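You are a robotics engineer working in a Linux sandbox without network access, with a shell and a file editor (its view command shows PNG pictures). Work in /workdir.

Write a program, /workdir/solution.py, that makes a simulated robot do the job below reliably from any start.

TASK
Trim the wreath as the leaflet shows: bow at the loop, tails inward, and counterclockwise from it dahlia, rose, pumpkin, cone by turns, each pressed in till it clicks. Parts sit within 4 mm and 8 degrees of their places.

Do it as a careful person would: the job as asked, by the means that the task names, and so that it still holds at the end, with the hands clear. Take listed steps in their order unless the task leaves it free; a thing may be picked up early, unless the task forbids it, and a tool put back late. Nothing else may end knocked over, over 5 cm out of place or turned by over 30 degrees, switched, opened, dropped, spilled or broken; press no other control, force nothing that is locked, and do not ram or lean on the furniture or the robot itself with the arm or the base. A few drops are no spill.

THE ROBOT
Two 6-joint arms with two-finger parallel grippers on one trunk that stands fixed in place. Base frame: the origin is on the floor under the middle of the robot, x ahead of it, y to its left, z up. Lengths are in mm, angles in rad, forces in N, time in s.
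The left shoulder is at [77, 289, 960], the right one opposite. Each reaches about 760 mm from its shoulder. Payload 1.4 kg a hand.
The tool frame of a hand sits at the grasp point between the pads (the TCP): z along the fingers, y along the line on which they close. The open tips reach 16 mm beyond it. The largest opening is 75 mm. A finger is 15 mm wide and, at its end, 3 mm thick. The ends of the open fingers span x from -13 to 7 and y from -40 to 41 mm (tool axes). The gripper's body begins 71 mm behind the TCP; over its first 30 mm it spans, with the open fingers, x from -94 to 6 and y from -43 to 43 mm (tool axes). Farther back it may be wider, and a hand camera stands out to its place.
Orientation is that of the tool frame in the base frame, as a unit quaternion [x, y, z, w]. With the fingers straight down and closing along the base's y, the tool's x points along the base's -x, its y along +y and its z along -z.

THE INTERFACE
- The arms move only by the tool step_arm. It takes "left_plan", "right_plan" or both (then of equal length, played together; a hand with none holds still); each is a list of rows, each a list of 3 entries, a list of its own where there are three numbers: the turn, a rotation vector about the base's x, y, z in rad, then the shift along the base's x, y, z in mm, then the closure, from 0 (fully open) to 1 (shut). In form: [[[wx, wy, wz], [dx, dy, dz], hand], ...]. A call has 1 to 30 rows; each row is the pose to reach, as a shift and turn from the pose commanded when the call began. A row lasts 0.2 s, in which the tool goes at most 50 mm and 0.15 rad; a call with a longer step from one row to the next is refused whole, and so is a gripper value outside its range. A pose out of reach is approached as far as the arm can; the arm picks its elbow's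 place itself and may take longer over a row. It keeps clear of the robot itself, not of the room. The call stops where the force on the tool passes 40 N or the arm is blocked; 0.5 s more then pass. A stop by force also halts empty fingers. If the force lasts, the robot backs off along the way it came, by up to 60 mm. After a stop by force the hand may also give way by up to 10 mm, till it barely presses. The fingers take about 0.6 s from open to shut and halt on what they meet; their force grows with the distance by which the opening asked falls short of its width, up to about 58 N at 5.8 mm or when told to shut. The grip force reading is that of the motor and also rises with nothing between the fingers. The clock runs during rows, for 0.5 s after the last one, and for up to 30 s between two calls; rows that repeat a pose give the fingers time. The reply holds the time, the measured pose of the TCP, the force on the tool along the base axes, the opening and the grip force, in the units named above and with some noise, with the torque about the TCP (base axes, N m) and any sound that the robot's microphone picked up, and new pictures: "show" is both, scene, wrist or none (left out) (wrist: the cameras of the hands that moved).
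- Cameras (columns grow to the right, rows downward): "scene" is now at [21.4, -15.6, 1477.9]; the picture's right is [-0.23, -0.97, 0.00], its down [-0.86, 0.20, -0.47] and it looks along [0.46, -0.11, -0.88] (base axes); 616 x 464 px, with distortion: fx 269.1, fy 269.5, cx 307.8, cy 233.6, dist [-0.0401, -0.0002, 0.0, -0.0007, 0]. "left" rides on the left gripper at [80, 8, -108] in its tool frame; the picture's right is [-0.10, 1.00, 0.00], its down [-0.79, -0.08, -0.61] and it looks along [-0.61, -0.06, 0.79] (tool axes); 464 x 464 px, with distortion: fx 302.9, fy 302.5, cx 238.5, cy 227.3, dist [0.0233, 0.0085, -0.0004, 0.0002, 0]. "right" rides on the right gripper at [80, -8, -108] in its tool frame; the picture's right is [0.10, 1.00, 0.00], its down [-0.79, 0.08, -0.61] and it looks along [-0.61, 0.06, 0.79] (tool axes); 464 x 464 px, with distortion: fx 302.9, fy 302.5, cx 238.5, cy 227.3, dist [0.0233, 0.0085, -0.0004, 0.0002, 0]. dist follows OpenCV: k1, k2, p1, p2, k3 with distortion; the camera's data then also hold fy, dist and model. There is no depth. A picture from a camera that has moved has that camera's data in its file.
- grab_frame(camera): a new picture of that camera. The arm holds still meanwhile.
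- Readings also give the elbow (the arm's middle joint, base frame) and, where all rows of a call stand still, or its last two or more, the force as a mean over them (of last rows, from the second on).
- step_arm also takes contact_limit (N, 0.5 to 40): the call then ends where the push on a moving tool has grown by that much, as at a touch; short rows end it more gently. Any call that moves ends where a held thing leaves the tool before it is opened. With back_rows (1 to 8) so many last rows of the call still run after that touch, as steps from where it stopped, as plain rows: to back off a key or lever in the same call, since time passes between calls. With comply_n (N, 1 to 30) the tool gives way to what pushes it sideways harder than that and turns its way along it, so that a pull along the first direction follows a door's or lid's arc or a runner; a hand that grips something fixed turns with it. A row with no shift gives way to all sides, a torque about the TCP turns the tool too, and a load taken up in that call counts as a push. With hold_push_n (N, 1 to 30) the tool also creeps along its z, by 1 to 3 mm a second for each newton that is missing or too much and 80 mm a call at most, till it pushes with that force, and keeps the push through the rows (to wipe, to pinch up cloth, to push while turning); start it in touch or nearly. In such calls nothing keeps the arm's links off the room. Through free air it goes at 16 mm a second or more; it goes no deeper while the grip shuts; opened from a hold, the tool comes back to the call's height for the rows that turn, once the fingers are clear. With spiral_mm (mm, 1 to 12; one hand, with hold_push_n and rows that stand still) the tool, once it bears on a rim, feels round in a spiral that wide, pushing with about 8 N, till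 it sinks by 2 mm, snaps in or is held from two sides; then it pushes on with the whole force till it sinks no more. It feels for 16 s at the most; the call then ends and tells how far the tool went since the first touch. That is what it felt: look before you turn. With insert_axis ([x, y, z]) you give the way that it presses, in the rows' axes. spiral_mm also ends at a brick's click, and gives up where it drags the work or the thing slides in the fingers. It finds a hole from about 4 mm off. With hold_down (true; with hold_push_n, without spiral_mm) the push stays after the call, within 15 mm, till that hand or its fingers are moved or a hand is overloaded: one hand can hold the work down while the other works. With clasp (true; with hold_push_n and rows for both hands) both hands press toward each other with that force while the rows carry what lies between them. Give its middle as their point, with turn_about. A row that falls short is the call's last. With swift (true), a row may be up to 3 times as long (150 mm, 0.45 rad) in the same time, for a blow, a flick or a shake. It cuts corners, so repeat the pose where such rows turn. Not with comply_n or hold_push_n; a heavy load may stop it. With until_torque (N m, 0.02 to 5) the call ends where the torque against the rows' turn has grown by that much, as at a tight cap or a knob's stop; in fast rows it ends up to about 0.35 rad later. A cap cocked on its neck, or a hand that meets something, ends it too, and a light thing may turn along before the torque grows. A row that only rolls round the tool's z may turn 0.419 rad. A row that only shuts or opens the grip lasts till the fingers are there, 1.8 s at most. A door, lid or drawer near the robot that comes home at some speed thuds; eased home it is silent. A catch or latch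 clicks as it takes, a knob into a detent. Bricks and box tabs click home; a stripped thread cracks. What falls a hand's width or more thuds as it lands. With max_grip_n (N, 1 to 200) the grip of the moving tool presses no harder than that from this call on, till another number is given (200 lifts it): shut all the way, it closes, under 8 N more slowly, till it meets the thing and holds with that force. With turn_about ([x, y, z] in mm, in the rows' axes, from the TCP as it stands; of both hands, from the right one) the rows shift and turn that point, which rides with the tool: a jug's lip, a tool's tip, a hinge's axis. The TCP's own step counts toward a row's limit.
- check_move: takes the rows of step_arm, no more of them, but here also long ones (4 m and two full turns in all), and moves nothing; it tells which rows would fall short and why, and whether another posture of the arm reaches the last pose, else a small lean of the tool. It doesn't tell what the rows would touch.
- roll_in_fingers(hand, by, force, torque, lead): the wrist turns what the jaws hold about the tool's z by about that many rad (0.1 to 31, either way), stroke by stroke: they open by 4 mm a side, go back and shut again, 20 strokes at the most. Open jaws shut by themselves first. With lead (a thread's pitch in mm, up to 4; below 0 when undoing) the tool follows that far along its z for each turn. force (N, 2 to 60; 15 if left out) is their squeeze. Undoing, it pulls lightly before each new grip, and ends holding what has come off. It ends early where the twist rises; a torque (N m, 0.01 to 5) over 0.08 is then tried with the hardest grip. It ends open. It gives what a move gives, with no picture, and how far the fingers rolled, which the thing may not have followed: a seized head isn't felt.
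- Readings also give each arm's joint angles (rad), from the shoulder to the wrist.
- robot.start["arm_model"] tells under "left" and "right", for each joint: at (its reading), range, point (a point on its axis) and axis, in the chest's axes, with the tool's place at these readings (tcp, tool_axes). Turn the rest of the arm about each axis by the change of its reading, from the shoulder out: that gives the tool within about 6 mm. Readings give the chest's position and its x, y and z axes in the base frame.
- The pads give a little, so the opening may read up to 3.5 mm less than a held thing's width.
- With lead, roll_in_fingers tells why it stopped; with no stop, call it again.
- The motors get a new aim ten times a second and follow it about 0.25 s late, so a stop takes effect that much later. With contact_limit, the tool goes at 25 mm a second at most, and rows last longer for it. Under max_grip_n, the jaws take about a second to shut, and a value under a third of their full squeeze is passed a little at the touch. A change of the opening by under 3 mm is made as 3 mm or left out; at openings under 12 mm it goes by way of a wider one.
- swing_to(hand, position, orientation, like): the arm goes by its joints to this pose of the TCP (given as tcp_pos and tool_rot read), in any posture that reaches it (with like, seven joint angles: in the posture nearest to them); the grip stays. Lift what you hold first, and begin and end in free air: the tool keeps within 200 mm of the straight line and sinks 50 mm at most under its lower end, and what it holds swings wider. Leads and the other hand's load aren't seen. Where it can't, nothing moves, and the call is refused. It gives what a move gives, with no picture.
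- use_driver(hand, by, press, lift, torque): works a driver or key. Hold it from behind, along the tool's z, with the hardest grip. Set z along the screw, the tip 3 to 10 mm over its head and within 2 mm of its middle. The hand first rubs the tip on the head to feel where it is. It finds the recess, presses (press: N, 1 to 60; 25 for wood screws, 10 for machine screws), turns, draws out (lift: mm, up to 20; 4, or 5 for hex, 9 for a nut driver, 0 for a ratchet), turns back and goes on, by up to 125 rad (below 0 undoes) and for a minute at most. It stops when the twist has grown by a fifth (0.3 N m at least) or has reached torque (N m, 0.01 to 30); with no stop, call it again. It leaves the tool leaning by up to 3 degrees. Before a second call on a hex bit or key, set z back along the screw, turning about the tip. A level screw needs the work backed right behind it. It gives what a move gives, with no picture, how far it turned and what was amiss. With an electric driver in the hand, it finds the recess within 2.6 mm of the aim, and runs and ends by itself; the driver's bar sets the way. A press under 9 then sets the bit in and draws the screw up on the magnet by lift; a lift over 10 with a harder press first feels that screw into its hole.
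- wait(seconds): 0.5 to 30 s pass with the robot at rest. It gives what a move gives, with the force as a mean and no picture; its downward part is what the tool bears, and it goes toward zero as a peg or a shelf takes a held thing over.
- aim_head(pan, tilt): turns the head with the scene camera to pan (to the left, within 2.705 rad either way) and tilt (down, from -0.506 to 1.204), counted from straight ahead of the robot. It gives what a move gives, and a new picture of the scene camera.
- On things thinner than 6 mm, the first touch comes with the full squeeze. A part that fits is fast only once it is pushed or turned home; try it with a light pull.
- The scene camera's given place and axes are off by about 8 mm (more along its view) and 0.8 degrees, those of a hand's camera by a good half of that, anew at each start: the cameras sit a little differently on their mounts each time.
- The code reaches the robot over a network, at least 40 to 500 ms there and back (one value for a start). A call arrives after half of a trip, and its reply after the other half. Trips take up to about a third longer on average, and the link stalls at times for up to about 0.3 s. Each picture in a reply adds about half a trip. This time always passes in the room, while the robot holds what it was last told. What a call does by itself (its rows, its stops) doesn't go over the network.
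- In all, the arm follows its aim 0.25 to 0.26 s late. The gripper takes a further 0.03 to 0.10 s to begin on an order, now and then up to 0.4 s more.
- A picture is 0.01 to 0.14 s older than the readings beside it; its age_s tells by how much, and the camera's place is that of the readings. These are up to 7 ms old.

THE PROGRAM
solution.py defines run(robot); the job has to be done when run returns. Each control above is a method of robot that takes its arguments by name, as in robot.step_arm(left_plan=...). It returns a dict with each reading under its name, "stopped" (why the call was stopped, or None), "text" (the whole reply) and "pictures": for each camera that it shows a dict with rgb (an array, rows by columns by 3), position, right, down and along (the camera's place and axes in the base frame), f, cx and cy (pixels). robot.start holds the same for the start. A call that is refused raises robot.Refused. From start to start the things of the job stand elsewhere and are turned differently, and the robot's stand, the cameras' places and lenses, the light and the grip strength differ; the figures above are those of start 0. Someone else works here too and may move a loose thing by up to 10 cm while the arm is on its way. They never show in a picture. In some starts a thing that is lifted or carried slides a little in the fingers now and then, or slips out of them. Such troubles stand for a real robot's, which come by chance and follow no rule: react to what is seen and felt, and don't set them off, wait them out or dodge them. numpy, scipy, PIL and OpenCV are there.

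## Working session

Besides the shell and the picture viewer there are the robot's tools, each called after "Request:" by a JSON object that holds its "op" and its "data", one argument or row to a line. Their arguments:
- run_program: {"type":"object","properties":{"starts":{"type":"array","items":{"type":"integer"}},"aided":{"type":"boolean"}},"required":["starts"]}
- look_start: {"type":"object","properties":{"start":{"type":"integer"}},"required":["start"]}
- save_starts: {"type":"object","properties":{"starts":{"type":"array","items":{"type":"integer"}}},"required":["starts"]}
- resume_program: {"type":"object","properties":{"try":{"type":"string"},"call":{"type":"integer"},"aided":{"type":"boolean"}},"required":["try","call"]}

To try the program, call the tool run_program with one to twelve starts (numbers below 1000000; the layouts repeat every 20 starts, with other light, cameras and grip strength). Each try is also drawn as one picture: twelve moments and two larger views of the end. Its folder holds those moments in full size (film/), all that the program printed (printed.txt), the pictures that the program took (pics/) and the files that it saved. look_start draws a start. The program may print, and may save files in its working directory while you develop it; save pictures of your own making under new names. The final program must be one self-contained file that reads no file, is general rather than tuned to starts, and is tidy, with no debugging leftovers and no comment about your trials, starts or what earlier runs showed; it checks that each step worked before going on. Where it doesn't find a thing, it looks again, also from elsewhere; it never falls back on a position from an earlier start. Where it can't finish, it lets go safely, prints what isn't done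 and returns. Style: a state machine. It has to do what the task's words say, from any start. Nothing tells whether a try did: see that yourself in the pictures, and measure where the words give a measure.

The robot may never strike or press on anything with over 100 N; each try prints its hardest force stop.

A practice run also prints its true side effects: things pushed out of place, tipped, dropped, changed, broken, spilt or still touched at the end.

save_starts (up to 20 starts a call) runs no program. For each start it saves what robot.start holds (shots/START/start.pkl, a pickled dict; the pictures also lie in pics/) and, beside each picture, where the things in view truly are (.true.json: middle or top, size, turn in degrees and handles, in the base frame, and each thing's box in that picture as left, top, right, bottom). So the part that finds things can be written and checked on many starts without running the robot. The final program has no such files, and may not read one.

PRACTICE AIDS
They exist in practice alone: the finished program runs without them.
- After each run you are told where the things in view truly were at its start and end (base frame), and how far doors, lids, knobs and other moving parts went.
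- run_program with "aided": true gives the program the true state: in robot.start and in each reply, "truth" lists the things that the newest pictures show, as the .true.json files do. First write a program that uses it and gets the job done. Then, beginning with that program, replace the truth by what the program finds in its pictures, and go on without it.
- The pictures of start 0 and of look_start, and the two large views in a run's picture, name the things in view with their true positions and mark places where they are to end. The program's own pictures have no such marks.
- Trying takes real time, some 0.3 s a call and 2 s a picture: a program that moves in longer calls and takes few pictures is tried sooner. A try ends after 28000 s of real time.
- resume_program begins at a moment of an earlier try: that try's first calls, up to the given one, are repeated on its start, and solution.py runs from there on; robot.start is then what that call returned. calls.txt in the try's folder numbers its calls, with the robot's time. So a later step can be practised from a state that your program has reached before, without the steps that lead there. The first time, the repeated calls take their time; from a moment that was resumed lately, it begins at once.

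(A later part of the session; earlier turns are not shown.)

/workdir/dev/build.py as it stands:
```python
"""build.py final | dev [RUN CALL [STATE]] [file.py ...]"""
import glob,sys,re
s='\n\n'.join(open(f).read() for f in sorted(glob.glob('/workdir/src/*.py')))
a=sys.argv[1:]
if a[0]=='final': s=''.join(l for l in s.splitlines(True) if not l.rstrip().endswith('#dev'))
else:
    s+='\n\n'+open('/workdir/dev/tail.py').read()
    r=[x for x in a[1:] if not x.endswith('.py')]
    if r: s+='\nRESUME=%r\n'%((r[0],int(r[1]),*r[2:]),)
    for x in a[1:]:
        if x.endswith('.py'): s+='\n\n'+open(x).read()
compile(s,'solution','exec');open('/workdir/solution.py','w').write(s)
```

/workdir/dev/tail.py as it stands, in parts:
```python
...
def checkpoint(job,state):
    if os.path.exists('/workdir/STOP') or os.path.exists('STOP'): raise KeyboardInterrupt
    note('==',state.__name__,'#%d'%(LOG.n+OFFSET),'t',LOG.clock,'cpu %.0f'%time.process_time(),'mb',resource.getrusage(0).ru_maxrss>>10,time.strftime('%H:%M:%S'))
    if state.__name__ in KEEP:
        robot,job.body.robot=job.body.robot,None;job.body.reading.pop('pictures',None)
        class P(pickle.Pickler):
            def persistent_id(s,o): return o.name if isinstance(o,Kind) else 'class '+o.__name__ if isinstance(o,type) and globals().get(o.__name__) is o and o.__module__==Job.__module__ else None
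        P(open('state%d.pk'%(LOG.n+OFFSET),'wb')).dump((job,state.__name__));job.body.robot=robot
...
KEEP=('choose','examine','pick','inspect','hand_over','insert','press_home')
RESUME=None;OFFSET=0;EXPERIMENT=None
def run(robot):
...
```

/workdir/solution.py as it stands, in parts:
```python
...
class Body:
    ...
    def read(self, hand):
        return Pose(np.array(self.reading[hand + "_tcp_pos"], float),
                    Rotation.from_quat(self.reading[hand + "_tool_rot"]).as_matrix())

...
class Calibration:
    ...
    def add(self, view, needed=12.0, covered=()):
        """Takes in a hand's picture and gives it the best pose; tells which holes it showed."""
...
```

```bash
cd /workdir && cat src/z_job.py
```

```text
# ---------------------------------------------------------------- the job, as a state machine

HEAD_AIMS = [(0.0, 1.0), (0.0, 0.9), (0.15, 1.05), (-0.15, 1.05)]
LEAST_LIKENESS = 200.0
MOST_ROUNDS = 18
MOST_SETBACKS = 40


class Job:
    """Each state is a method that returns the next state, or None at the end."""

    def __init__(self, robot):
        self.body = Body(robot)
        self.pilot = Pilot(self.body)
        self.room = self.calibration = self.planner = self.scene = self.places = None
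        self.whites = {}
        self.part = self.hand = self.hole = self.handover = self.in_hand = None
        self.rounds = dict.fromkeys(KINDS, 0)
        self.duds, self.tried, self.missed, self.silent = [], [], [], []
        self.handlings = self.misses = self.setbacks = 0

    def run(self, state):
        while state is not None:
            checkpoint(self, state)  #dev
            try:
                state = state()
            except (Setback, ValueError, IndexError, cv2.error) as setback:
                print(f"Setback: {setback}.")
                note("SETBACK", setback, "" if isinstance(setback, Setback) else traceback.format_exc())  #dev
                self.setbacks += 1
                state = self.recover if self.setbacks < MOST_SETBACKS + 4 else None
        self.report()

    def survey(self):
        """Finds the ring and what stands round it."""
        for hand in HANDS:
            self.park(hand)
        for pan, tilt in np.roll(HEAD_AIMS, -self.setbacks, 0).tolist():
            self.scene = View("scene", self.body.call("aim_head", pan=pan, tilt=tilt)["pictures"]["scene"])
            self.scene.pose = scaled_pose(self.scene)
            self.room = self.pilot.room = find_room(self.scene)
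            if self.room is not None:
                return self.calibrate
        return None

    def calibrate(self):
        """Learns from the holes how the arms and cameras truly stand."""
        room = self.room
        self.calibration = Calibration(self.body.models, room.boards)
        pixels, loop_seen = self.scene.project(self.calibration.holes()), 0
        for hand in HANDS:
            views, seen = [], []
            for q in calibration_tour(self.pilot, hand):
                if self.pilot.travel(hand, q):
                    views.append(self.body.look(hand))
                    seen.append(self.calibration.add(views[-1]))
            note("holes", [len(holes) for holes in seen])  #dev
            if sum(len(holes) > 0 for holes in seen) < max(3, 0.6 * len(seen)):
                raise Setback("the ring's holes aren't where they seemed to be")
            loop_seen += sum(0 in holes for holes in seen)
            self.calibration.add_fingertips(views)
            self.whites[hand] = table_colour([self.body.repose(view) for view in views], room.ring)
            self.park(hand)
        if loop_seen < 2:
            raise Setback("the ring's loop isn't where it seemed to be")
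        self.calibration.digest()
        self.scene.pose = trued_pose(self.scene, pixels, self.calibration.holes())
        self.whites["scene"] = table_colour([self.scene], room.ring)
        again = find_room(self.scene) or room
        room.block, room.leaflet, room.wall, room.front = again.block, again.leaflet, again.wall, again.front
        self.planner, self.places = Planner(self.pilot), [board.where for board in room.boards]
        return self.choose

    def choose(self):
        """Looks over the table and settles on the next part."""
        self.overlook()
        if not self.due():
            return None
        self.planner.loose = self.likely_parts(self.scene)
        return self.examine if self.settle_on(self.planner.loose) else self.search

    def search(self):
        """Looks for a missing part from close by, all over the table."""
        self.room.front = GRID_X[0]
        for hand in HANDS:
            for q in search_tour(self.pilot, hand):
                if self.pilot.travel(hand, q) and self.settle_on(self.likely_parts(self.body.look(hand))):
                    self.park(OTHER[self.hand])
                    return self.examine
            self.park(hand)
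        self.rounds[self.due()[0]] += MOST_ROUNDS // 3
        return self.choose

    def examine(self):
        """Finds how the part and its near neighbours lie, from close looks."""
        planner, sights, fit, score = self.planner, [], None, -np.inf
        for count, q in enumerate(close_views(planner, self.hand, self.part.middle)):
            self.travel(self.hand, q)
            sights.append(self.sight(self.hand))
            if count:
                fit, score = self.seek_on_table(self.part, sights)
                directions = np.array([sight.camera.pos for sight in sights]) - fit.part.middle
                if score < 0 or fit.stem > 15 and angle_between(directions[:, None], directions).max() > rad(40):
                    break
        if fit: note("EXAMINE", self.part.kind.name, self.hand, fit.part.middle, "tilt", np.degrees(angle_between(fit.part.axis, UP)), "score", score, "head", fit.head, "stem", fit.stem, "true", truth_near(self.part.kind, fit.part.middle))  #dev
        if score < LEAST_LIKENESS or (fit.stem < 6 and fit.head < 0.4) or planner.is_mistaken(fit.part):
            self.duds.append(self.part)
            raise Setback(f"no {self.part.kind.name} is where one seemed to be")
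        self.part = fit.part
        self.hole = planner.hole_of(self.part)
        if self.hole is not None:
            return self.press_home
        for i, other in enumerate(planner.loose):
            if norm(other.middle - self.part.middle) < (85 if other.kind.round and self.part.kind.round else 120):
                fit, score = self.seek_on_table(other, sights)
                planner.loose[i] = fit.part if score > LEAST_LIKENESS else other
        return self.pick

    def pick(self):
        body, hand, part = self.body, self.hand, self.part
        grasp = self.planner.best_grasp(hand, part, self.missed)
        if grasp.cost > 1.5:
            grasp = min(grasp, self.planner.best_grasp(OTHER[hand], part, self.missed), key=lambda each: each.cost)
        hand = self.hand = grasp.hand
        note("GRASP", hand, "cost", grasp.cost, grasp.tool.pos, "z", grasp.tool.rot[:, 2] * 10, "open", grasp.opening, "axis in hand", grasp.held.axis * 10)  #dev
        if not np.isfinite(grasp.cost):
            raise Setback(f"the {part.kind.name} is out of reach")
        self.missed.append(grasp.tool)
        self.park(OTHER[hand])
        body.grip(hand, grasp.opening)
        self.travel(hand, body.models[hand].joints(lifted(grasp.tool, grasp.opening)))
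        sight = self.sight(hand)
        shown = likeness(part, sight)[0]
        note("  last look", shown)  #dev
        if shown < 0 and sum(same_place(part, other) for other in self.tried) < 2:
            raise Setback(f"the {part.kind.name} is no longer there")
        above = grasp.tool.shifted(45 * way_up(grasp.tool))
        if (body.straight(hand, above, pace=0.4) or body.settle(hand, above, 2.5, tries=1) > 12
                or body.straight(hand, grasp.tool, pace=0.3) or body.settle(hand, grasp.tool, 1.2, tries=5) > 6):
            raise Setback(f"the way to the {part.kind.name} is blocked")
        self.close_on(hand, grasp, part.on(body.tool(hand).inverse()))
        start = body.tool(hand)
        drawn = start.shifted(28 * UP)
        if body.straight(hand, drawn, pace=0.3) or body.settle(hand, drawn, 10, tries=1) > 16:
            body.straight(hand, start, pace=0.4)
            self.release(hand)
            raise Setback(f"the {part.kind.name} is stuck")
        self.rise(hand)
        self.missed.pop()
        return self.inspect

    def inspect(self):
        """Measures with both hands' cameras how the part sits in the fingers."""
        body, hand, other = self.body, self.hand, OTHER[self.hand]
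        middle = lift(self.room.ring.where[:2], PASS_Z)
        self.park(other)
        tool, held = Pose(middle, leaning(outward(hand, middle), rad(35))), self.pilot.loads[hand]
        self.travel(hand, body.models[hand].joints(lifted(tool, body.width(hand), held)))
        sights = [self.sight(hand, hand)]
        for attempt in range(3):
            q = side_view(self.pilot, hand, sights)
            if q is not None and self.pilot.travel(other, q):
                sights.append(self.sight(other, hand))
            fit, score = seek_part(held.kind, sights, held.middle, 12.0, expected=held)
            note("INSPECT", hand, "w", body.width(hand), "middle", fit.part.middle, "axis", fit.part.axis * 10, "tip moved", fit.part.pose.pos - held.pose.pos, "score", score, "head", fit.head, "stem", fit.stem, "doubt", np.degrees(fit.tilt_doubt), 0.0)  #dev
            held = self.pilot.loads[hand] = fit.part
            self.in_hand = InHand(held, sights[0])
            if fit.tilt_doubt < rad(2.2) and fit.stem > 20 and (attempt or self.in_hand.stem > 8 and not self.misses):
                break
        self.check_load(hand)
        if score < 0:
            raise Setback(f"the {held.kind.name} doesn't show in the fingers")
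        firm = body.width(hand) > 0.7 * held.kind.width
        cost = self.planner.best_seat(hand, held)[0] + 2.0 * self.misses if firm else np.inf
        note("  seat cost", cost)  #dev
        if cost > 1.5 and self.handlings < 5:
            self.handover = self.planner.best_pass(hand, held)
            if self.handover is not None and self.handover[1].cost + PASS_COST < cost:
                return self.hand_over
        return self.insert if cost < 6 else self.lay_down

    def hand_over(self):
        """Passes the part to the other hand, which takes it in a better grip."""
        body, giver, (tool, grasp) = self.body, self.hand, self.handover
        taker = grasp.hand
        note("PASS", giver, "cost", grasp.cost, "width", grasp.width, "axis in taker", grasp.held.axis * 10, "giver z", tool.rot[:, 2] * 10, "taker z", grasp.tool.rot[:, 2] * 10)  #dev
        self.handlings += 1
        self.park(taker)
        self.travel(giver, body.models[giver].joints(tool))
        body.grip(taker, grasp.opening)
        self.travel(taker, body.models[taker].joints(backed(body.tool(giver) @ tool.inverse() @ grasp.tool, 55)))
        giving = body.tool(giver)
        goal = giving @ tool.inverse() @ grasp.tool
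        body.settle(taker, backed(goal, 55), 1.5, tries=1)
        try:
            stopped = body.straight(taker, goal, pace=0.3) or body.settle(taker, goal, 1.1, tries=5) > 4
            note("  giver pushed", body.tool(giver).gap(giving)[0])  #dev
            if stopped or body.tool(giver).gap(giving)[0] > 5:
                raise Setback("the hands met")
            self.check_load(giver)
            self.close_on(taker, grasp, self.pilot.loads[giver].on(body.tool(taker).inverse() @ body.tool(giver)))
            body.grip(giver, body.width(giver) + 12)
            self.pilot.loads[giver], self.hand, self.misses = None, taker, 0
        finally:
            empty = OTHER[self.hand]
            body.straight(empty, backed(body.tool(empty), 55), pace=0.4)
        self.check_load(taker)
        return self.inspect

    def insert(self):
        """Sets the peg into a hole and presses it home, if the fingers leave room for that."""
        body, hand, ring = self.body, self.hand, self.room.ring
        self.park(OTHER[hand])
        held = self.pilot.loads[hand]
        _, hole, rot = self.planner.best_seat(hand, held)
        rot = rot @ held.pose.rot.T
        note("SEAT", hole, "cost", _, "z", rot[:, 2] * 10)  #dev
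        place = ring.holes()[hole]
        self.travel(hand, hole_view(self.planner, hand, Pose(place - rot @ held.pose.pos, rot), place))
        sight = self.sight(hand, hand)
        self.calibration.relocate(ring, ring.where, 2.5)
        seen = self.calibration.add(sight.view, 4.0, self.planner.filled)
        self.calibration.digest()
        slid = InHand(held, sight).slide(self.in_hand)
        note("  holes", seen, hole in seen, "moved", ring.holes()[hole] - place, "slid", slid, "stems", InHand(held, sight).stem, self.in_hand.stem)  #dev
        if not any(seen < len(HOLE_KINDS)):
            raise Setback("the ring's holes aren't where they were")
        if slid > 2.0 + self.handlings / 2:
            raise Setback(f"the {held.kind.name} has slid in the fingers")
        place = ring.holes()[hole]
        tool = Pose(place - rot @ held.pose.pos, rot)
        self.travel(hand, body.models[hand].joints(lifted(tool, body.width(hand), held)))
        if body.straight(hand, tool.shifted(12 * UP), pace=0.5):
            raise Setback("the way to the hole is blocked")
        room = self.planner.finger_room(tool.shifted(-PEG_LENGTH * UP), body.width(hand))
        insertion, clicks = Insertion(body, hand, held, rot, place, PEG_LENGTH + min(room, 0)), body.clicks
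        if not any(insertion.peck() for attempt in range(10)):
            insertion.withdraw()
            self.misses += 1
            raise Setback(f"the {held.kind.name} didn't find its hole")
        if room > 1.5 and norm(held.middle) < 25 and body.clicks == clicks:
            insertion.press([22.0, 28.0], [0.15, 0.27], -PEG_LENGTH)
        clicked = body.clicks > clicks
        note("DONE" if clicked else "SET", hole, "pecks", len(insertion.touches) + 1, "room", room, "tip", insertion.offset())  #dev
        if clicked:
            self.planner.filled.add(hole)
        self.release(hand)
        self.part = seated(ring, hole)
        return self.choose if clicked else self.examine

    def press_home(self):
        """Presses with the fingertips on a part that stands in its hole."""
        body, kind = self.body, self.part.kind
        crown, opening = self.part.pose.place(kind.corners[:, 2].max() * UP), 14.0 * kind.round
        hand, tool = self.planner.best_press(crown, opening)
        note("TAMP", hand, crown, "z", tool.rot[:, 2] * 10)  #dev
        self.park(OTHER[hand])
        body.grip(hand, opening)
        self.travel(hand, body.models[hand].joints(lifted(tool.shifted(15 * UP), opening)))
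        touch = Touch(body, hand, FINGER_END, tool.rot, crown)
        for height in (12.0, 7.0, 7.0):
            touch.go(touch.joints([0.0, 0.0], height))
        touch.push(1.5, sink=8.0)
        clicked = touch.press([22.0, 29.0], [0.0, 0.07, 0.14], 12.0)
        note("DONE" if clicked else "SILENT", self.hole)  #dev
        self.rise(hand)
        self.silent = [hole for hole in self.silent if hole != self.hole] if clicked else self.silent + [self.hole]
        if clicked or self.silent.count(self.hole) > 2:
            self.planner.filled.add(self.hole)
            return self.choose
        self.hand = hand
        body.grip(hand, FULL_OPENING)
        return self.examine

    def lay_down(self):
        """Lets go of the part on the table inside the ring."""
        body, hand = self.body, self.hand
        held = self.pilot.loads[hand]
        places = lift(self.room.ring.where[:2] + square_grid(32.0, 32.0).reshape(-1, 2), TABLE_Z)
        crowding = tightness(parts_distance(self.planner.loose, places + 20 * UP) - 35) + norm(places - places[4]) / 50
        swing, lean = grid_of(rad(np.arange(-180, 180, 20)), rad(np.arange(-30, 51, 10)))
        rot = leaning(swing, lean)
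        lowest = (held.pose.place(held.kind.corners) @ rot[:, 2].T).min(0)
        tools = Pose(places[crowding.argmin()] - apply(rot, held.middle) * [1, 1, 0] + np.outer(2 - lowest, UP), rot)
        tool = tools[(self.planner.pose_costs(hand, tools, body.width(hand) + 10) - rot[:, 2] @ held.axis).argmin()]
        self.park(OTHER[hand])
        self.travel(hand, body.models[hand].joints(lifted(tool, body.width(hand), held)))
        body.straight(hand, tool, pace=0.4)
        self.release(hand)
        return self.choose

    def recover(self):
        """Brings the hands into the free air and goes on with what they still hold."""
        self.body.call("wait", seconds=0.5)
        for hand in HANDS:
            if self.body.width(hand) < 3:
                self.pilot.loads[hand] = None
            self.rise(hand)
        if self.planner is None:
            return self.survey if self.setbacks < 4 else None
        if self.pilot.loads[self.hand or "left"] is None:
            return self.choose
        self.handlings += 1
        if self.handlings > 6 or self.setbacks >= MOST_SETBACKS:
            return self.lay_down
        self.overlook()
        return self.inspect

    def report(self):
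        filled = self.planner.filled if self.planner else set()
        for hole, kind in enumerate(HOLE_KINDS):
            if hole not in filled or hole in self.silent:
                print(f"Not done: the {kind.name} at hole {hole}", "didn't click." if hole in filled else "isn't in.")
        print(f"{len(filled - set(self.silent))} of {len(HOLE_KINDS)} parts have clicked home.")

    # Steps that the states share.

    def due(self):
        """The kinds that are still to be done, in the leaflet's order."""
        return [kind for kind in KINDS
                if self.planner.free_holes(kind) and self.rounds[kind] < MOST_ROUNDS and self.setbacks < MOST_SETBACKS]

    def overlook(self):
        """Takes a new picture of the table, clear of the arms, and follows any board that has been moved."""
        for hand in HANDS:
            self.park(hand)
        view = View("scene", self.body.call("grab_frame", camera="scene")["pictures"]["scene"])
        view.pose = self.scene.pose
        for board, place in zip(self.room.boards, self.places):
            where = traced(board, place, self.scene, view)
            if norm((where - board.where) * [1, 1, 130]) > 7:
                note("BOARD MOVED", where - board.where)  #dev
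                self.calibration.relocate(board, where, 4.0)
        self.scene, self.places = view, [board.where for board in self.room.boards]

    def likely_parts(self, view):
        """The loose parts that a picture shows, as many of each kind as are missing."""
        planner = self.planner
        spots = spot_parts(view, self.whites[view.camera], self.room, planner.sockets(), planner.placed())
        for spot in spots:
            spot.score -= 0.3 * sum(same_place(spot.part, dud) for dud in self.duds)
        spots = sorted((spot for spot in spots if spot.score > 0.3), key=lambda spot: -spot.score)
        note("spots", [(s.part.middle[:2].round().tolist(), round(float(s.score), 2)) for s in spots if s.part.kind is self.due()[0]][:6])  #dev
        return [part for kind in KINDS for part in
                [spot.part for spot in spots if spot.part.kind is kind][:len(planner.free_holes(kind))]]

    def settle_on(self, parts):
        """Chooses the part of the due kind that has given least trouble; tells whether there is one."""
        candidates = [part for part in parts if [part.kind] == self.due()[:1]]
        if candidates:
            self.part = min(candidates, key=lambda part: sum(same_place(part, other) for other in self.tried))
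            self.planner.loose = [part for part in self.planner.loose if not same_place(part, self.part)]
            self.tried.append(self.part)
            self.hand = min(HANDS, key=lambda hand: norm(self.part.middle - arm_base(hand)))
            self.rounds[self.part.kind] += 1
            self.handlings = self.misses = 0
        return bool(candidates)

    def sight(self, hand, holder=None):
        """A look with a hand's camera at the table, or at what a hand holds."""
        view = self.body.look(hand)
        hands = [(self.body.tool(each), self.body.width(each)) for each in (HANDS if holder else [hand])]
        if holder is None:
            return Sight(view, self.whites[hand], hands)
        return Sight(view, self.whites[hand], hands, self.body.tool(holder), 0.3 if holder == hand else 1.2)

    def seek_on_table(self, part, sights):
        seat = seated(self.room.ring, 0)
        expected = seat if part.kind is BOW and norm(part.middle - seat.middle) < 45 else None
        centre = lift(part.middle[:2], TABLE_Z + 34)
        return seek_part(part.kind, sights, centre, [24.0, 24.0, 21.0], self.planner.sockets(), expected)

    def check_load(self, hand):
        if self.pilot.loads[hand] is not None and self.body.width(hand) < 3:
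            raise Setback(f"the {self.pilot.loads[hand].kind.name} has slipped out of the fingers")

    def travel(self, hand, q):
        arrived = self.pilot.travel(hand, q)
        self.check_load(hand)
        if not arrived:
            raise Setback(f"the {hand} hand didn't get through")

    def park(self, hand):
        if not self.pilot.rest(hand):
            raise Setback(f"the {hand} hand didn't get to its rest")
        if self.pilot.loads[hand] is None:
            self.body.grip(hand, FULL_OPENING)

    def rise(self, hand):
        """Lifts a hand into the free air, slanting away from the robot where its body is in the way."""
        for ahead in (0.0, 25.0, 50.0):
            tool = self.body.tool(hand)
            goal = lifted(tool, self.body.width(hand), self.pilot.loads[hand])
            if tool.gap(goal)[0] < 4 or self.body.straight(hand, goal.shifted([ahead, 0, 0]), pace=0.4) != FELL_SHORT:
                break
        self.check_load(hand)

    def close_on(self, hand, grasp, held):
        width = self.body.grip(hand, 0.0)
        if not 0.35 * grasp.width < width < grasp.width + 18:
            self.body.grip(hand, grasp.opening)
            raise Setback(f"the fingers missed the {held.kind.name}")
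        self.pilot.loads[hand] = Part(held.kind, held.pose.shifted([0.0, grasp.held.middle[1] - held.middle[1], 0.0]))

    def release(self, hand):
        self.body.grip(hand, self.body.width(hand) + 9)
        self.pilot.loads[hand] = None
        self.rise(hand)
        self.body.grip(hand, FULL_OPENING)


def run(robot):
    job = Job(robot)
    job.run(job.survey)
```

```bash
cd /workdir && cat src/a_head.py src/d_body.py src/m_insert.py
```

```text
"""Trims the fall wreath: dahlias, roses, pumpkins, cones and last the bow.

Lengths are in mm and angles in rad unless a name or a call of rad() says otherwise.
"""
import functools
import itertools
import re
from dataclasses import dataclass

import cv2
import numpy as np
from numpy.lib.stride_tricks import sliding_window_view
from scipy import ndimage
from scipy.linalg import block_diag
from scipy.spatial import ConvexHull
from scipy.spatial.transform import Rotation

rad = np.radians
UP = np.array([0.0, 0.0, 1.0])
TABLE_Z = 740.0
BOARD_Z = 758.0
HANDS = {"left": 1, "right": -1}
OTHER = {"left": "right", "right": "left"}


# ---------------------------------------------------------------- geometry

def norm(v):
    return np.linalg.norm(v, axis=-1)


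def unit(v):
    v = np.asarray(v, float)
    return v / np.maximum(norm(v), 1e-9)[..., None]


def angle_between(a, b):
    return np.arccos(np.clip((unit(a) * unit(b)).sum(-1), -1, 1))


def turn(vector):
    return Rotation.from_rotvec(vector).as_matrix()


def turn_vector(matrix):
    return Rotation.from_matrix(matrix).as_rotvec()


def axis_turn(axis, angle):
    """Rotation matrices about the x (0), y (1) or z (2) axis, one for each angle."""
    angle = np.asarray(angle, float)
    i, j = (axis + 1) % 3, (axis + 2) % 3
    out = np.zeros(angle.shape + (3, 3))
    out[..., axis, axis] = 1
    out[..., i, i] = out[..., j, j] = np.cos(angle)
    out[..., j, i] = np.sin(angle)
    out[..., i, j] = -out[..., j, i]
    return out


def apply(rot, v):
    return (rot @ np.asarray(v, float)[..., None])[..., 0]


def frame(z, y):
    """The axes with this z and a y as near to the given one as can be."""
    z = unit(z)
    x = unit(np.cross(y, z))
    return np.stack([x, np.cross(z, x), np.broadcast_to(z, x.shape)], -1)


@dataclass
class Pose:
    """A place and its axes; both may carry leading dimensions for many poses at once."""
    pos: np.ndarray
    rot: np.ndarray

    def __matmul__(self, other):
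        return Pose(self.pos + apply(self.rot, other.pos), self.rot @ other.rot)

    def __getitem__(self, index):
        return Pose(self.pos[index], self.rot[index])

    def inverse(self):
        back = np.swapaxes(self.rot, -1, -2)
        return Pose(-apply(back, self.pos), back)

    def place(self, points):
        """Points of this frame, in the frame around it."""
        points = np.asarray(points, float)
        if points.ndim == 1:
            return self.pos + self.rot @ points
        return points @ np.swapaxes(self.rot, -1, -2) + self.pos[..., None, :]

    def local(self, points):
        return self.inverse().place(points)

    def shifted(self, shift):
        pos = self.pos + shift
        return Pose(pos, np.broadcast_to(self.rot, pos.shape[:-1] + (3, 3)))

    def nudged(self, step):
        """Turned about its own origin by step[:3] and shifted by step[3:]."""
        return Pose(self.pos + step[3:], turn(step[:3]) @ self.rot)

    def towards(self, other, shares):
        shares = np.asarray(shares, float)[:, None]
        swing = turn_vector(other.rot @ self.rot.T)
        return Pose(self.pos + shares * (other.pos - self.pos), turn(shares * swing) @ self.rot)

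    def gap(self, other):
        """Distance and angle to another pose."""
        return norm(other.pos - self.pos), norm(turn_vector(other.rot @ np.swapaxes(self.rot, -1, -2)))
# ---------------------------------------------------------------- moving the arms

CRUISING_ROWS = 25
FELL_SHORT = "a row fell short"


def eased(length, pace):
    """Shares of a way, as long as so many of the longest rows, for rows that start and end gently."""
    for count in itertools.count(1):
        speeds = np.minimum(0.3 * np.minimum(np.arange(count) + 1, count - np.arange(count)), pace)
        if speeds.sum() >= length:
            return np.cumsum(speeds) / speeds.sum()


class Setback(Exception):
    """A step hasn't worked."""


class Body:
    """Both arms, moved by their true poses as far as the calibration knows them."""

    def __init__(self, robot):
        self.robot = robot
        self.reading = dict(robot.start)
        self.clicks = 0
        self.aim = None
        self.play = dict.fromkeys(HANDS, 0.0)
        self.closure = {hand: float(np.clip(1 - self.width(hand) / FULL_OPENING, 0, 1)) for hand in HANDS}
        self.models = {hand: ArmModel(hand, self.read(hand).inverse() @ given_pose(robot.start["pictures"][hand]))
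                       for hand in HANDS}

    def read(self, hand):
        return Pose(np.array(self.reading[hand + "_tcp_pos"], float),
                    Rotation.from_quat(self.reading[hand + "_tool_rot"]).as_matrix())

    def width(self, hand):
        return float(self.reading[hand + "_width"])

    def force(self, hand):
        return np.array(self.reading[hand + "_wrist_force"], float)

    def q(self, hand):
        """The joint angles, with the play of the first joint taken out."""
        return inverse(hand, self.read(hand)) - np.eye(6)[0] * self.play[hand]

    def tool(self, hand):
        return self.models[hand].tool(self.q(hand))

    def call(self, control, **arguments):
        before = {hand: self.q(hand)[0] for hand in HANDS}
        try:
            reply = getattr(self.robot, control)(**arguments)
        except self.robot.Refused as refusal:
            raise Setback(f"the robot refused {control} ({refusal})") from refusal
        self.reading.update(reply)
        self.clicks += bool(re.search(r"heard:.*(snap|click)", reply["text"]))
        for hand in HANDS:
            slack = self.play[hand] + self.q(hand)[0] - before[hand]
            self.play[hand] = np.clip(slack, -ArmModel.BASE_PLAY, ArmModel.BASE_PLAY)
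        return reply

    def still(self, hand):
        """Waits till an arm has stopped swinging and creeping."""
        for attempt in range(6):
            before = self.read(hand)
            self.call("wait", seconds=0.5)
            if before.gap(self.read(hand))[0] < 0.6:
                break

    def look(self, hand):
        """A picture of a hand's camera, with the arm at rest."""
        self.still(hand)
        view = View(hand, self.call("grab_frame", camera=hand)["pictures"][hand])
        view.q = self.q(hand)
        return self.repose(view)

    def repose(self, view):
        """Gives a hand's picture the camera pose of the present calibration."""
        model = self.models[view.camera]
        view.pose = model.tool(view.q) @ model.mount()
        return view

    def follow(self, hand, path, pace=1.0, rest=0, start=None):
        """Moves through a list of joint angles; tells why it was stopped, or None.

        The path counts from where the arm is, or, while it pushes, from the start it was aimed at.
        """
        path = np.vstack([self.q(hand) if start is None else start, path])
        fine = np.concatenate([np.linspace(a, b, 40, endpoint=False) for a, b in zip(path, path[1:])] + [path[-1:]])
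        poses = forward(hand, fine)[0]
        shift = norm(np.diff(poses.pos, axis=0)) / 44.0
        swing = norm(turn_vector(poses.rot[1:] @ np.swapaxes(poses.rot[:-1], 1, 2))) / 0.135
        bend = np.abs(np.diff(fine[:, :3], axis=0)).max(1) / 0.1
        rows = np.r_[0, np.cumsum(np.maximum.reduce([shift, swing, bend]) + 1e-9)]
        calls = int(np.ceil(rows[-1] / pace / CRUISING_ROWS))
        for number in range(calls):
            marks = np.r_[0, eased(rows[-1] / calls, pace), np.ones(rest)] + number
            stations = np.stack([np.interp(marks * rows[-1] / calls, rows, joint) for joint in fine.T], 1)
            stopped = self.step(hand, stations[0], stations[1:])
            if stopped:
                return stopped
        return None

    def step(self, hand, origin, stations):
        """One call with these joint angles as its rows, counted from an origin; tells why it was stopped, or None.

        The arm is left aimed at the last row that it could take; a stop by force clears the aim.
        """
        aims, start = forward(hand, stations)[0], forward(hand, origin)[0]
        turns, shifts = turn_vector(aims.rot @ start.rot.T), aims.pos - start.pos
        plan = [[a, b, self.closure[hand]] for a, b in zip(turns.tolist(), shifts.tolist())]
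        reply = self.call("step_arm", **{hand + "_plan": plan})
        short = re.search(r"as far as the arm can: row (\d+)", reply["text"])
        self.aim = None if reply["stopped"] else [origin, *stations][int(short[1]) - 1 if short else -1]
        return reply["stopped"] or (FELL_SHORT if short else None)

    def straight(self, hand, goal, pace):
        """Moves the tool along a line, as far as the arm reaches; tells why it was stopped, or None."""
        here = self.tool(hand)
        count = 1 + int(here.gap(goal)[0] / 25 + here.gap(goal)[1] / 0.15)
        path = self.models[hand].joints(here.towards(goal, np.arange(1, count + 1) / count))
        return self.follow(hand, np.clip(path, JOINT_LOW - 0.03, JOINT_HIGH + 0.03), pace)

    def settle(self, hand, goal, within, tries):
        """Corrects what the soft joints leave of a move, less strictly each time; tells how far off the tool is."""
        self.still(hand)
        for attempt in range(tries):
            if self.tool(hand).gap(goal)[0] < within * (1 + 0.5 * attempt) or self.straight(hand, goal, pace=0.3):
                break
        return self.tool(hand).gap(goal)[0]

    def grip(self, hand, opening):
        closure = float(np.clip(1 - opening / FULL_OPENING, 0, 1))
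        if closure != self.closure[hand]:
            self.closure[hand] = closure
            self.step(hand, self.q(hand), np.array([self.q(hand)] * 2))
        return self.width(hand)
# ---------------------------------------------------------------- putting a peg into its hole

MOST_LAG = 230.0


class Touch:
    """Brings a point of a tool down on a place and pushes there.

    The joints are soft: a push is made by aiming them beyond their place, and has to be taken back the same way.
    """

    def __init__(self, body, hand, point, rot, place):
        self.body, self.hand, self.point, self.rot, self.place = body, hand, point, rot, place
        self.aim = None

    def offset(self):
        return self.body.tool(self.hand).place(self.point) - self.place

    def joints(self, xy, height):
        return self.body.models[self.hand].joints(Pose(self.place + lift(xy, height) - self.rot @ self.point, self.rot))

    def go(self, *path, pace=0.25):
        """Takes back any push and moves on through these joint angles."""
        path = path if self.aim is None else (self.body.q(self.hand), *path)
        start, self.aim = self.aim, None
        if self.body.follow(self.hand, path, pace=pace, rest=1, start=start):
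            raise Setback(f"the {self.hand} hand was stopped at the ring")

    def push(self, force, sink):
        """Aims so much lower and pushes down lightly."""
        q, (*xy, height) = self.body.q(self.hand), self.offset()
        lower = q + self.joints(xy, height - sink) - self.joints(xy, height)
        aim = lower + force * joint_strain(self.hand, q, self.point, 0.0)
        self.body.follow(self.hand, [lower, aim], pace=0.12 + force / 100, rest=1, start=self.aim)
        self.aim = self.body.aim

    def stroke(self, force, slants):
        """A hard push with the least of these slants that the arm can give; tells why it was stopped, or None.

        It eases off within the same call, as a call that ends far from its aim counts as a blocked arm.
        """
        q = self.body.q(self.hand)
        start = q if self.aim is None else self.aim
        forces, slants = grid_of(force * np.linspace(1, 0.5, 11), slants)
        aims = q + np.array([f * joint_strain(self.hand, q, self.point, slant) for f, slant in zip(forces, slants)])
        lags, swings = forward(self.hand, q)[0].gap(forward(self.hand, aims)[0])
        clear = own_gap(self.hand, aims, self.body.width(self.hand)) > 1
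        best = np.r_[((lags < MOST_LAG) & (swings < 1.2) & (joint_room(aims) > -0.05) & clear)[:-1], True].argmax()
        shares = np.r_[np.arange(1, 13) / 12, 1, 1, np.arange(9, -1, -1) / 10]
        stopped = self.body.step(self.hand, start, start + np.outer(shares, aims[best] - start))
        note("PRESS", forces[best], "slant", slants[best], "lag", lags[best], self.offset(), self.body.force(self.hand))  #dev
        self.aim = self.body.aim
        return stopped

    def press(self, forces, slants, height):
        """Pushes harder and harder, then goes to a height; tells whether something clicked."""
        clicks, start = self.body.clicks, self.offset()
        for force in forces:
            if self.stroke(force, slants) or self.body.clicks > clicks or norm((self.offset() - start)[:2]) > 8:
                break
        self.go(self.joints(start[:2], height), pace=0.5)
        return self.body.clicks > clicks


class Insertion(Touch):
    """Feels for a hole with the peg of a held part, keeping a map of where the hole may still be."""
    STEP = 0.25
    CAPTURE = 1.1

    def __init__(self, body, hand, held, rot, hole, deepest):
        super().__init__(body, hand, held.pose.pos, rot, hole)
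        self.deepest = deepest
        self.touches = []
        self.places = square_grid(8.0, self.STEP)
        self.chances = sum(np.exp(-(norm(self.places) / width) ** 2 / 2) / width ** 3 for width in (1.3, 3.0))

    @property
    def surface(self):
        return np.median(self.touches) if self.touches else 0.0

    def depth(self):
        return self.surface - self.offset()[2]

    def hover(self, xy):
        height = self.surface + (2.5 if self.touches else 3.5)
        rise = [self.joints(self.offset()[:2], self.surface + 8)] if self.depth() > -6 else []
        self.go(*rise, self.joints(xy, self.surface + 8), self.joints(xy, height))
        for attempt in range(3):
            if norm(self.offset()[:2] - xy) > 0.7 or self.offset()[2] > height + 2:
                self.go(self.joints(xy, height))

    def peck(self):
        """Sets the peg down where the hole most likely is and sinks it; tells whether it went in."""
        likely = blur(self.chances, 0.9 / self.STEP)
        onward = unit((self.place - arm_base(self.hand))[:2])
        self.hover(self.places[np.unravel_index(likely.argmax(), likely.shape)] - 0.5 * onward)
        before = self.offset()
        self.push(3.0, sink=4.0 - self.depth())
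        for force in (4.5, 6.0):
            if self.depth() < 6 and (self.depth() > 2.5 or self.body.force(self.hand)[2] < 2.3):
                note("  partly", self.offset(), self.body.force(self.hand))  #dev
                self.push(force, sink=2.0)
        after = self.offset()
        note("PECK", before, after, "surface", self.surface, self.body.force(self.hand))  #dev
        if self.depth() > 5:
            self.go(self.joints(after[:2], -self.deepest - 1))
            note("  lowered", self.offset(), "of", self.deepest)  #dev
            if self.depth() > min(7.0, self.deepest - 3):
                return True
        self.touches.append(after[2])
        slide = after[:2] - before[:2]
        along = np.clip((self.places - before[:2]) @ slide / (slide @ slide + 1e-6), 0, 1)
        passed = norm(self.places - before[:2] - along[..., None] * slide)
        self.chances *= 1 - 0.85 * np.exp(-(passed / self.CAPTURE) ** 2 / 1.4)
        return False

    def withdraw(self):
        self.go(*(self.joints(self.offset()[:2], height) for height in (10.0, 25.0)))
```

```bash
cd /workdir && python3 - <<'E'
s=open('dev/tail.py').read()
s=s.replace("    if os.path.exists('/workdir/STOP') or os.path.exists('STOP'): raise KeyboardInterrupt\n","    if os.path.exists('/workdir/STOP') or os.path.exists('STOP') or LOG.n>2600 or time.time()-BEGUN>8400: raise KeyboardInterrupt\n")
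s=s.replace("RESUME=None;OFFSET=0;","BEGUN=time.time();RESUME=None;OFFSET=0;")
open('dev/tail.py','w').write(s)
E
python3 dev/build.py final && awk 'length>120' solution.py | wc -l && python3 - <<'E'
import ast,builtins,re
src=open('/workdir/solution.py').read()
t=ast.parse(src)
defs=set()
for n in ast.walk(t):
    if isinstance(n,(ast.FunctionDef,ast.ClassDef)): defs.add(n.name)
    if isinstance(n,ast.Name) and isinstance(n.ctx,ast.Store): defs.add(n.id)
    if isinstance(n,ast.arg): defs.add(n.arg)
    if isinstance(n,ast.alias): defs.add((n.asname or n.name).split('.')[0])
    if isinstance(n,ast.ExceptHandler) and n.name: defs.add(n.name)
print('undefined',{n.id for n in ast.walk(t) if isinstance(n,ast.Name) and n.id not in defs and not hasattr(builtins,n.id)})
print('unused',[d for d in defs if len(re.findall(r'\b'+re.escape(d)+r'\b',src))<2])
E
ls STOP 2>/dev/null; rm -rf tmp/src_027; cp -r src tmp/src_027; python3 dev/build.py dev; df -h /workdir | tail -1; du -sh runs; free -m
```

```text
0
undefined set()
unused ['__getitem__', '__matmul__']
/dev/vda        252G   15G   68G  18% /
13G	runs
               total        used        free      shared  buff/cache   available
Mem:            3984         418        2826          13        1020        3566
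Swap:              0           0           0
```

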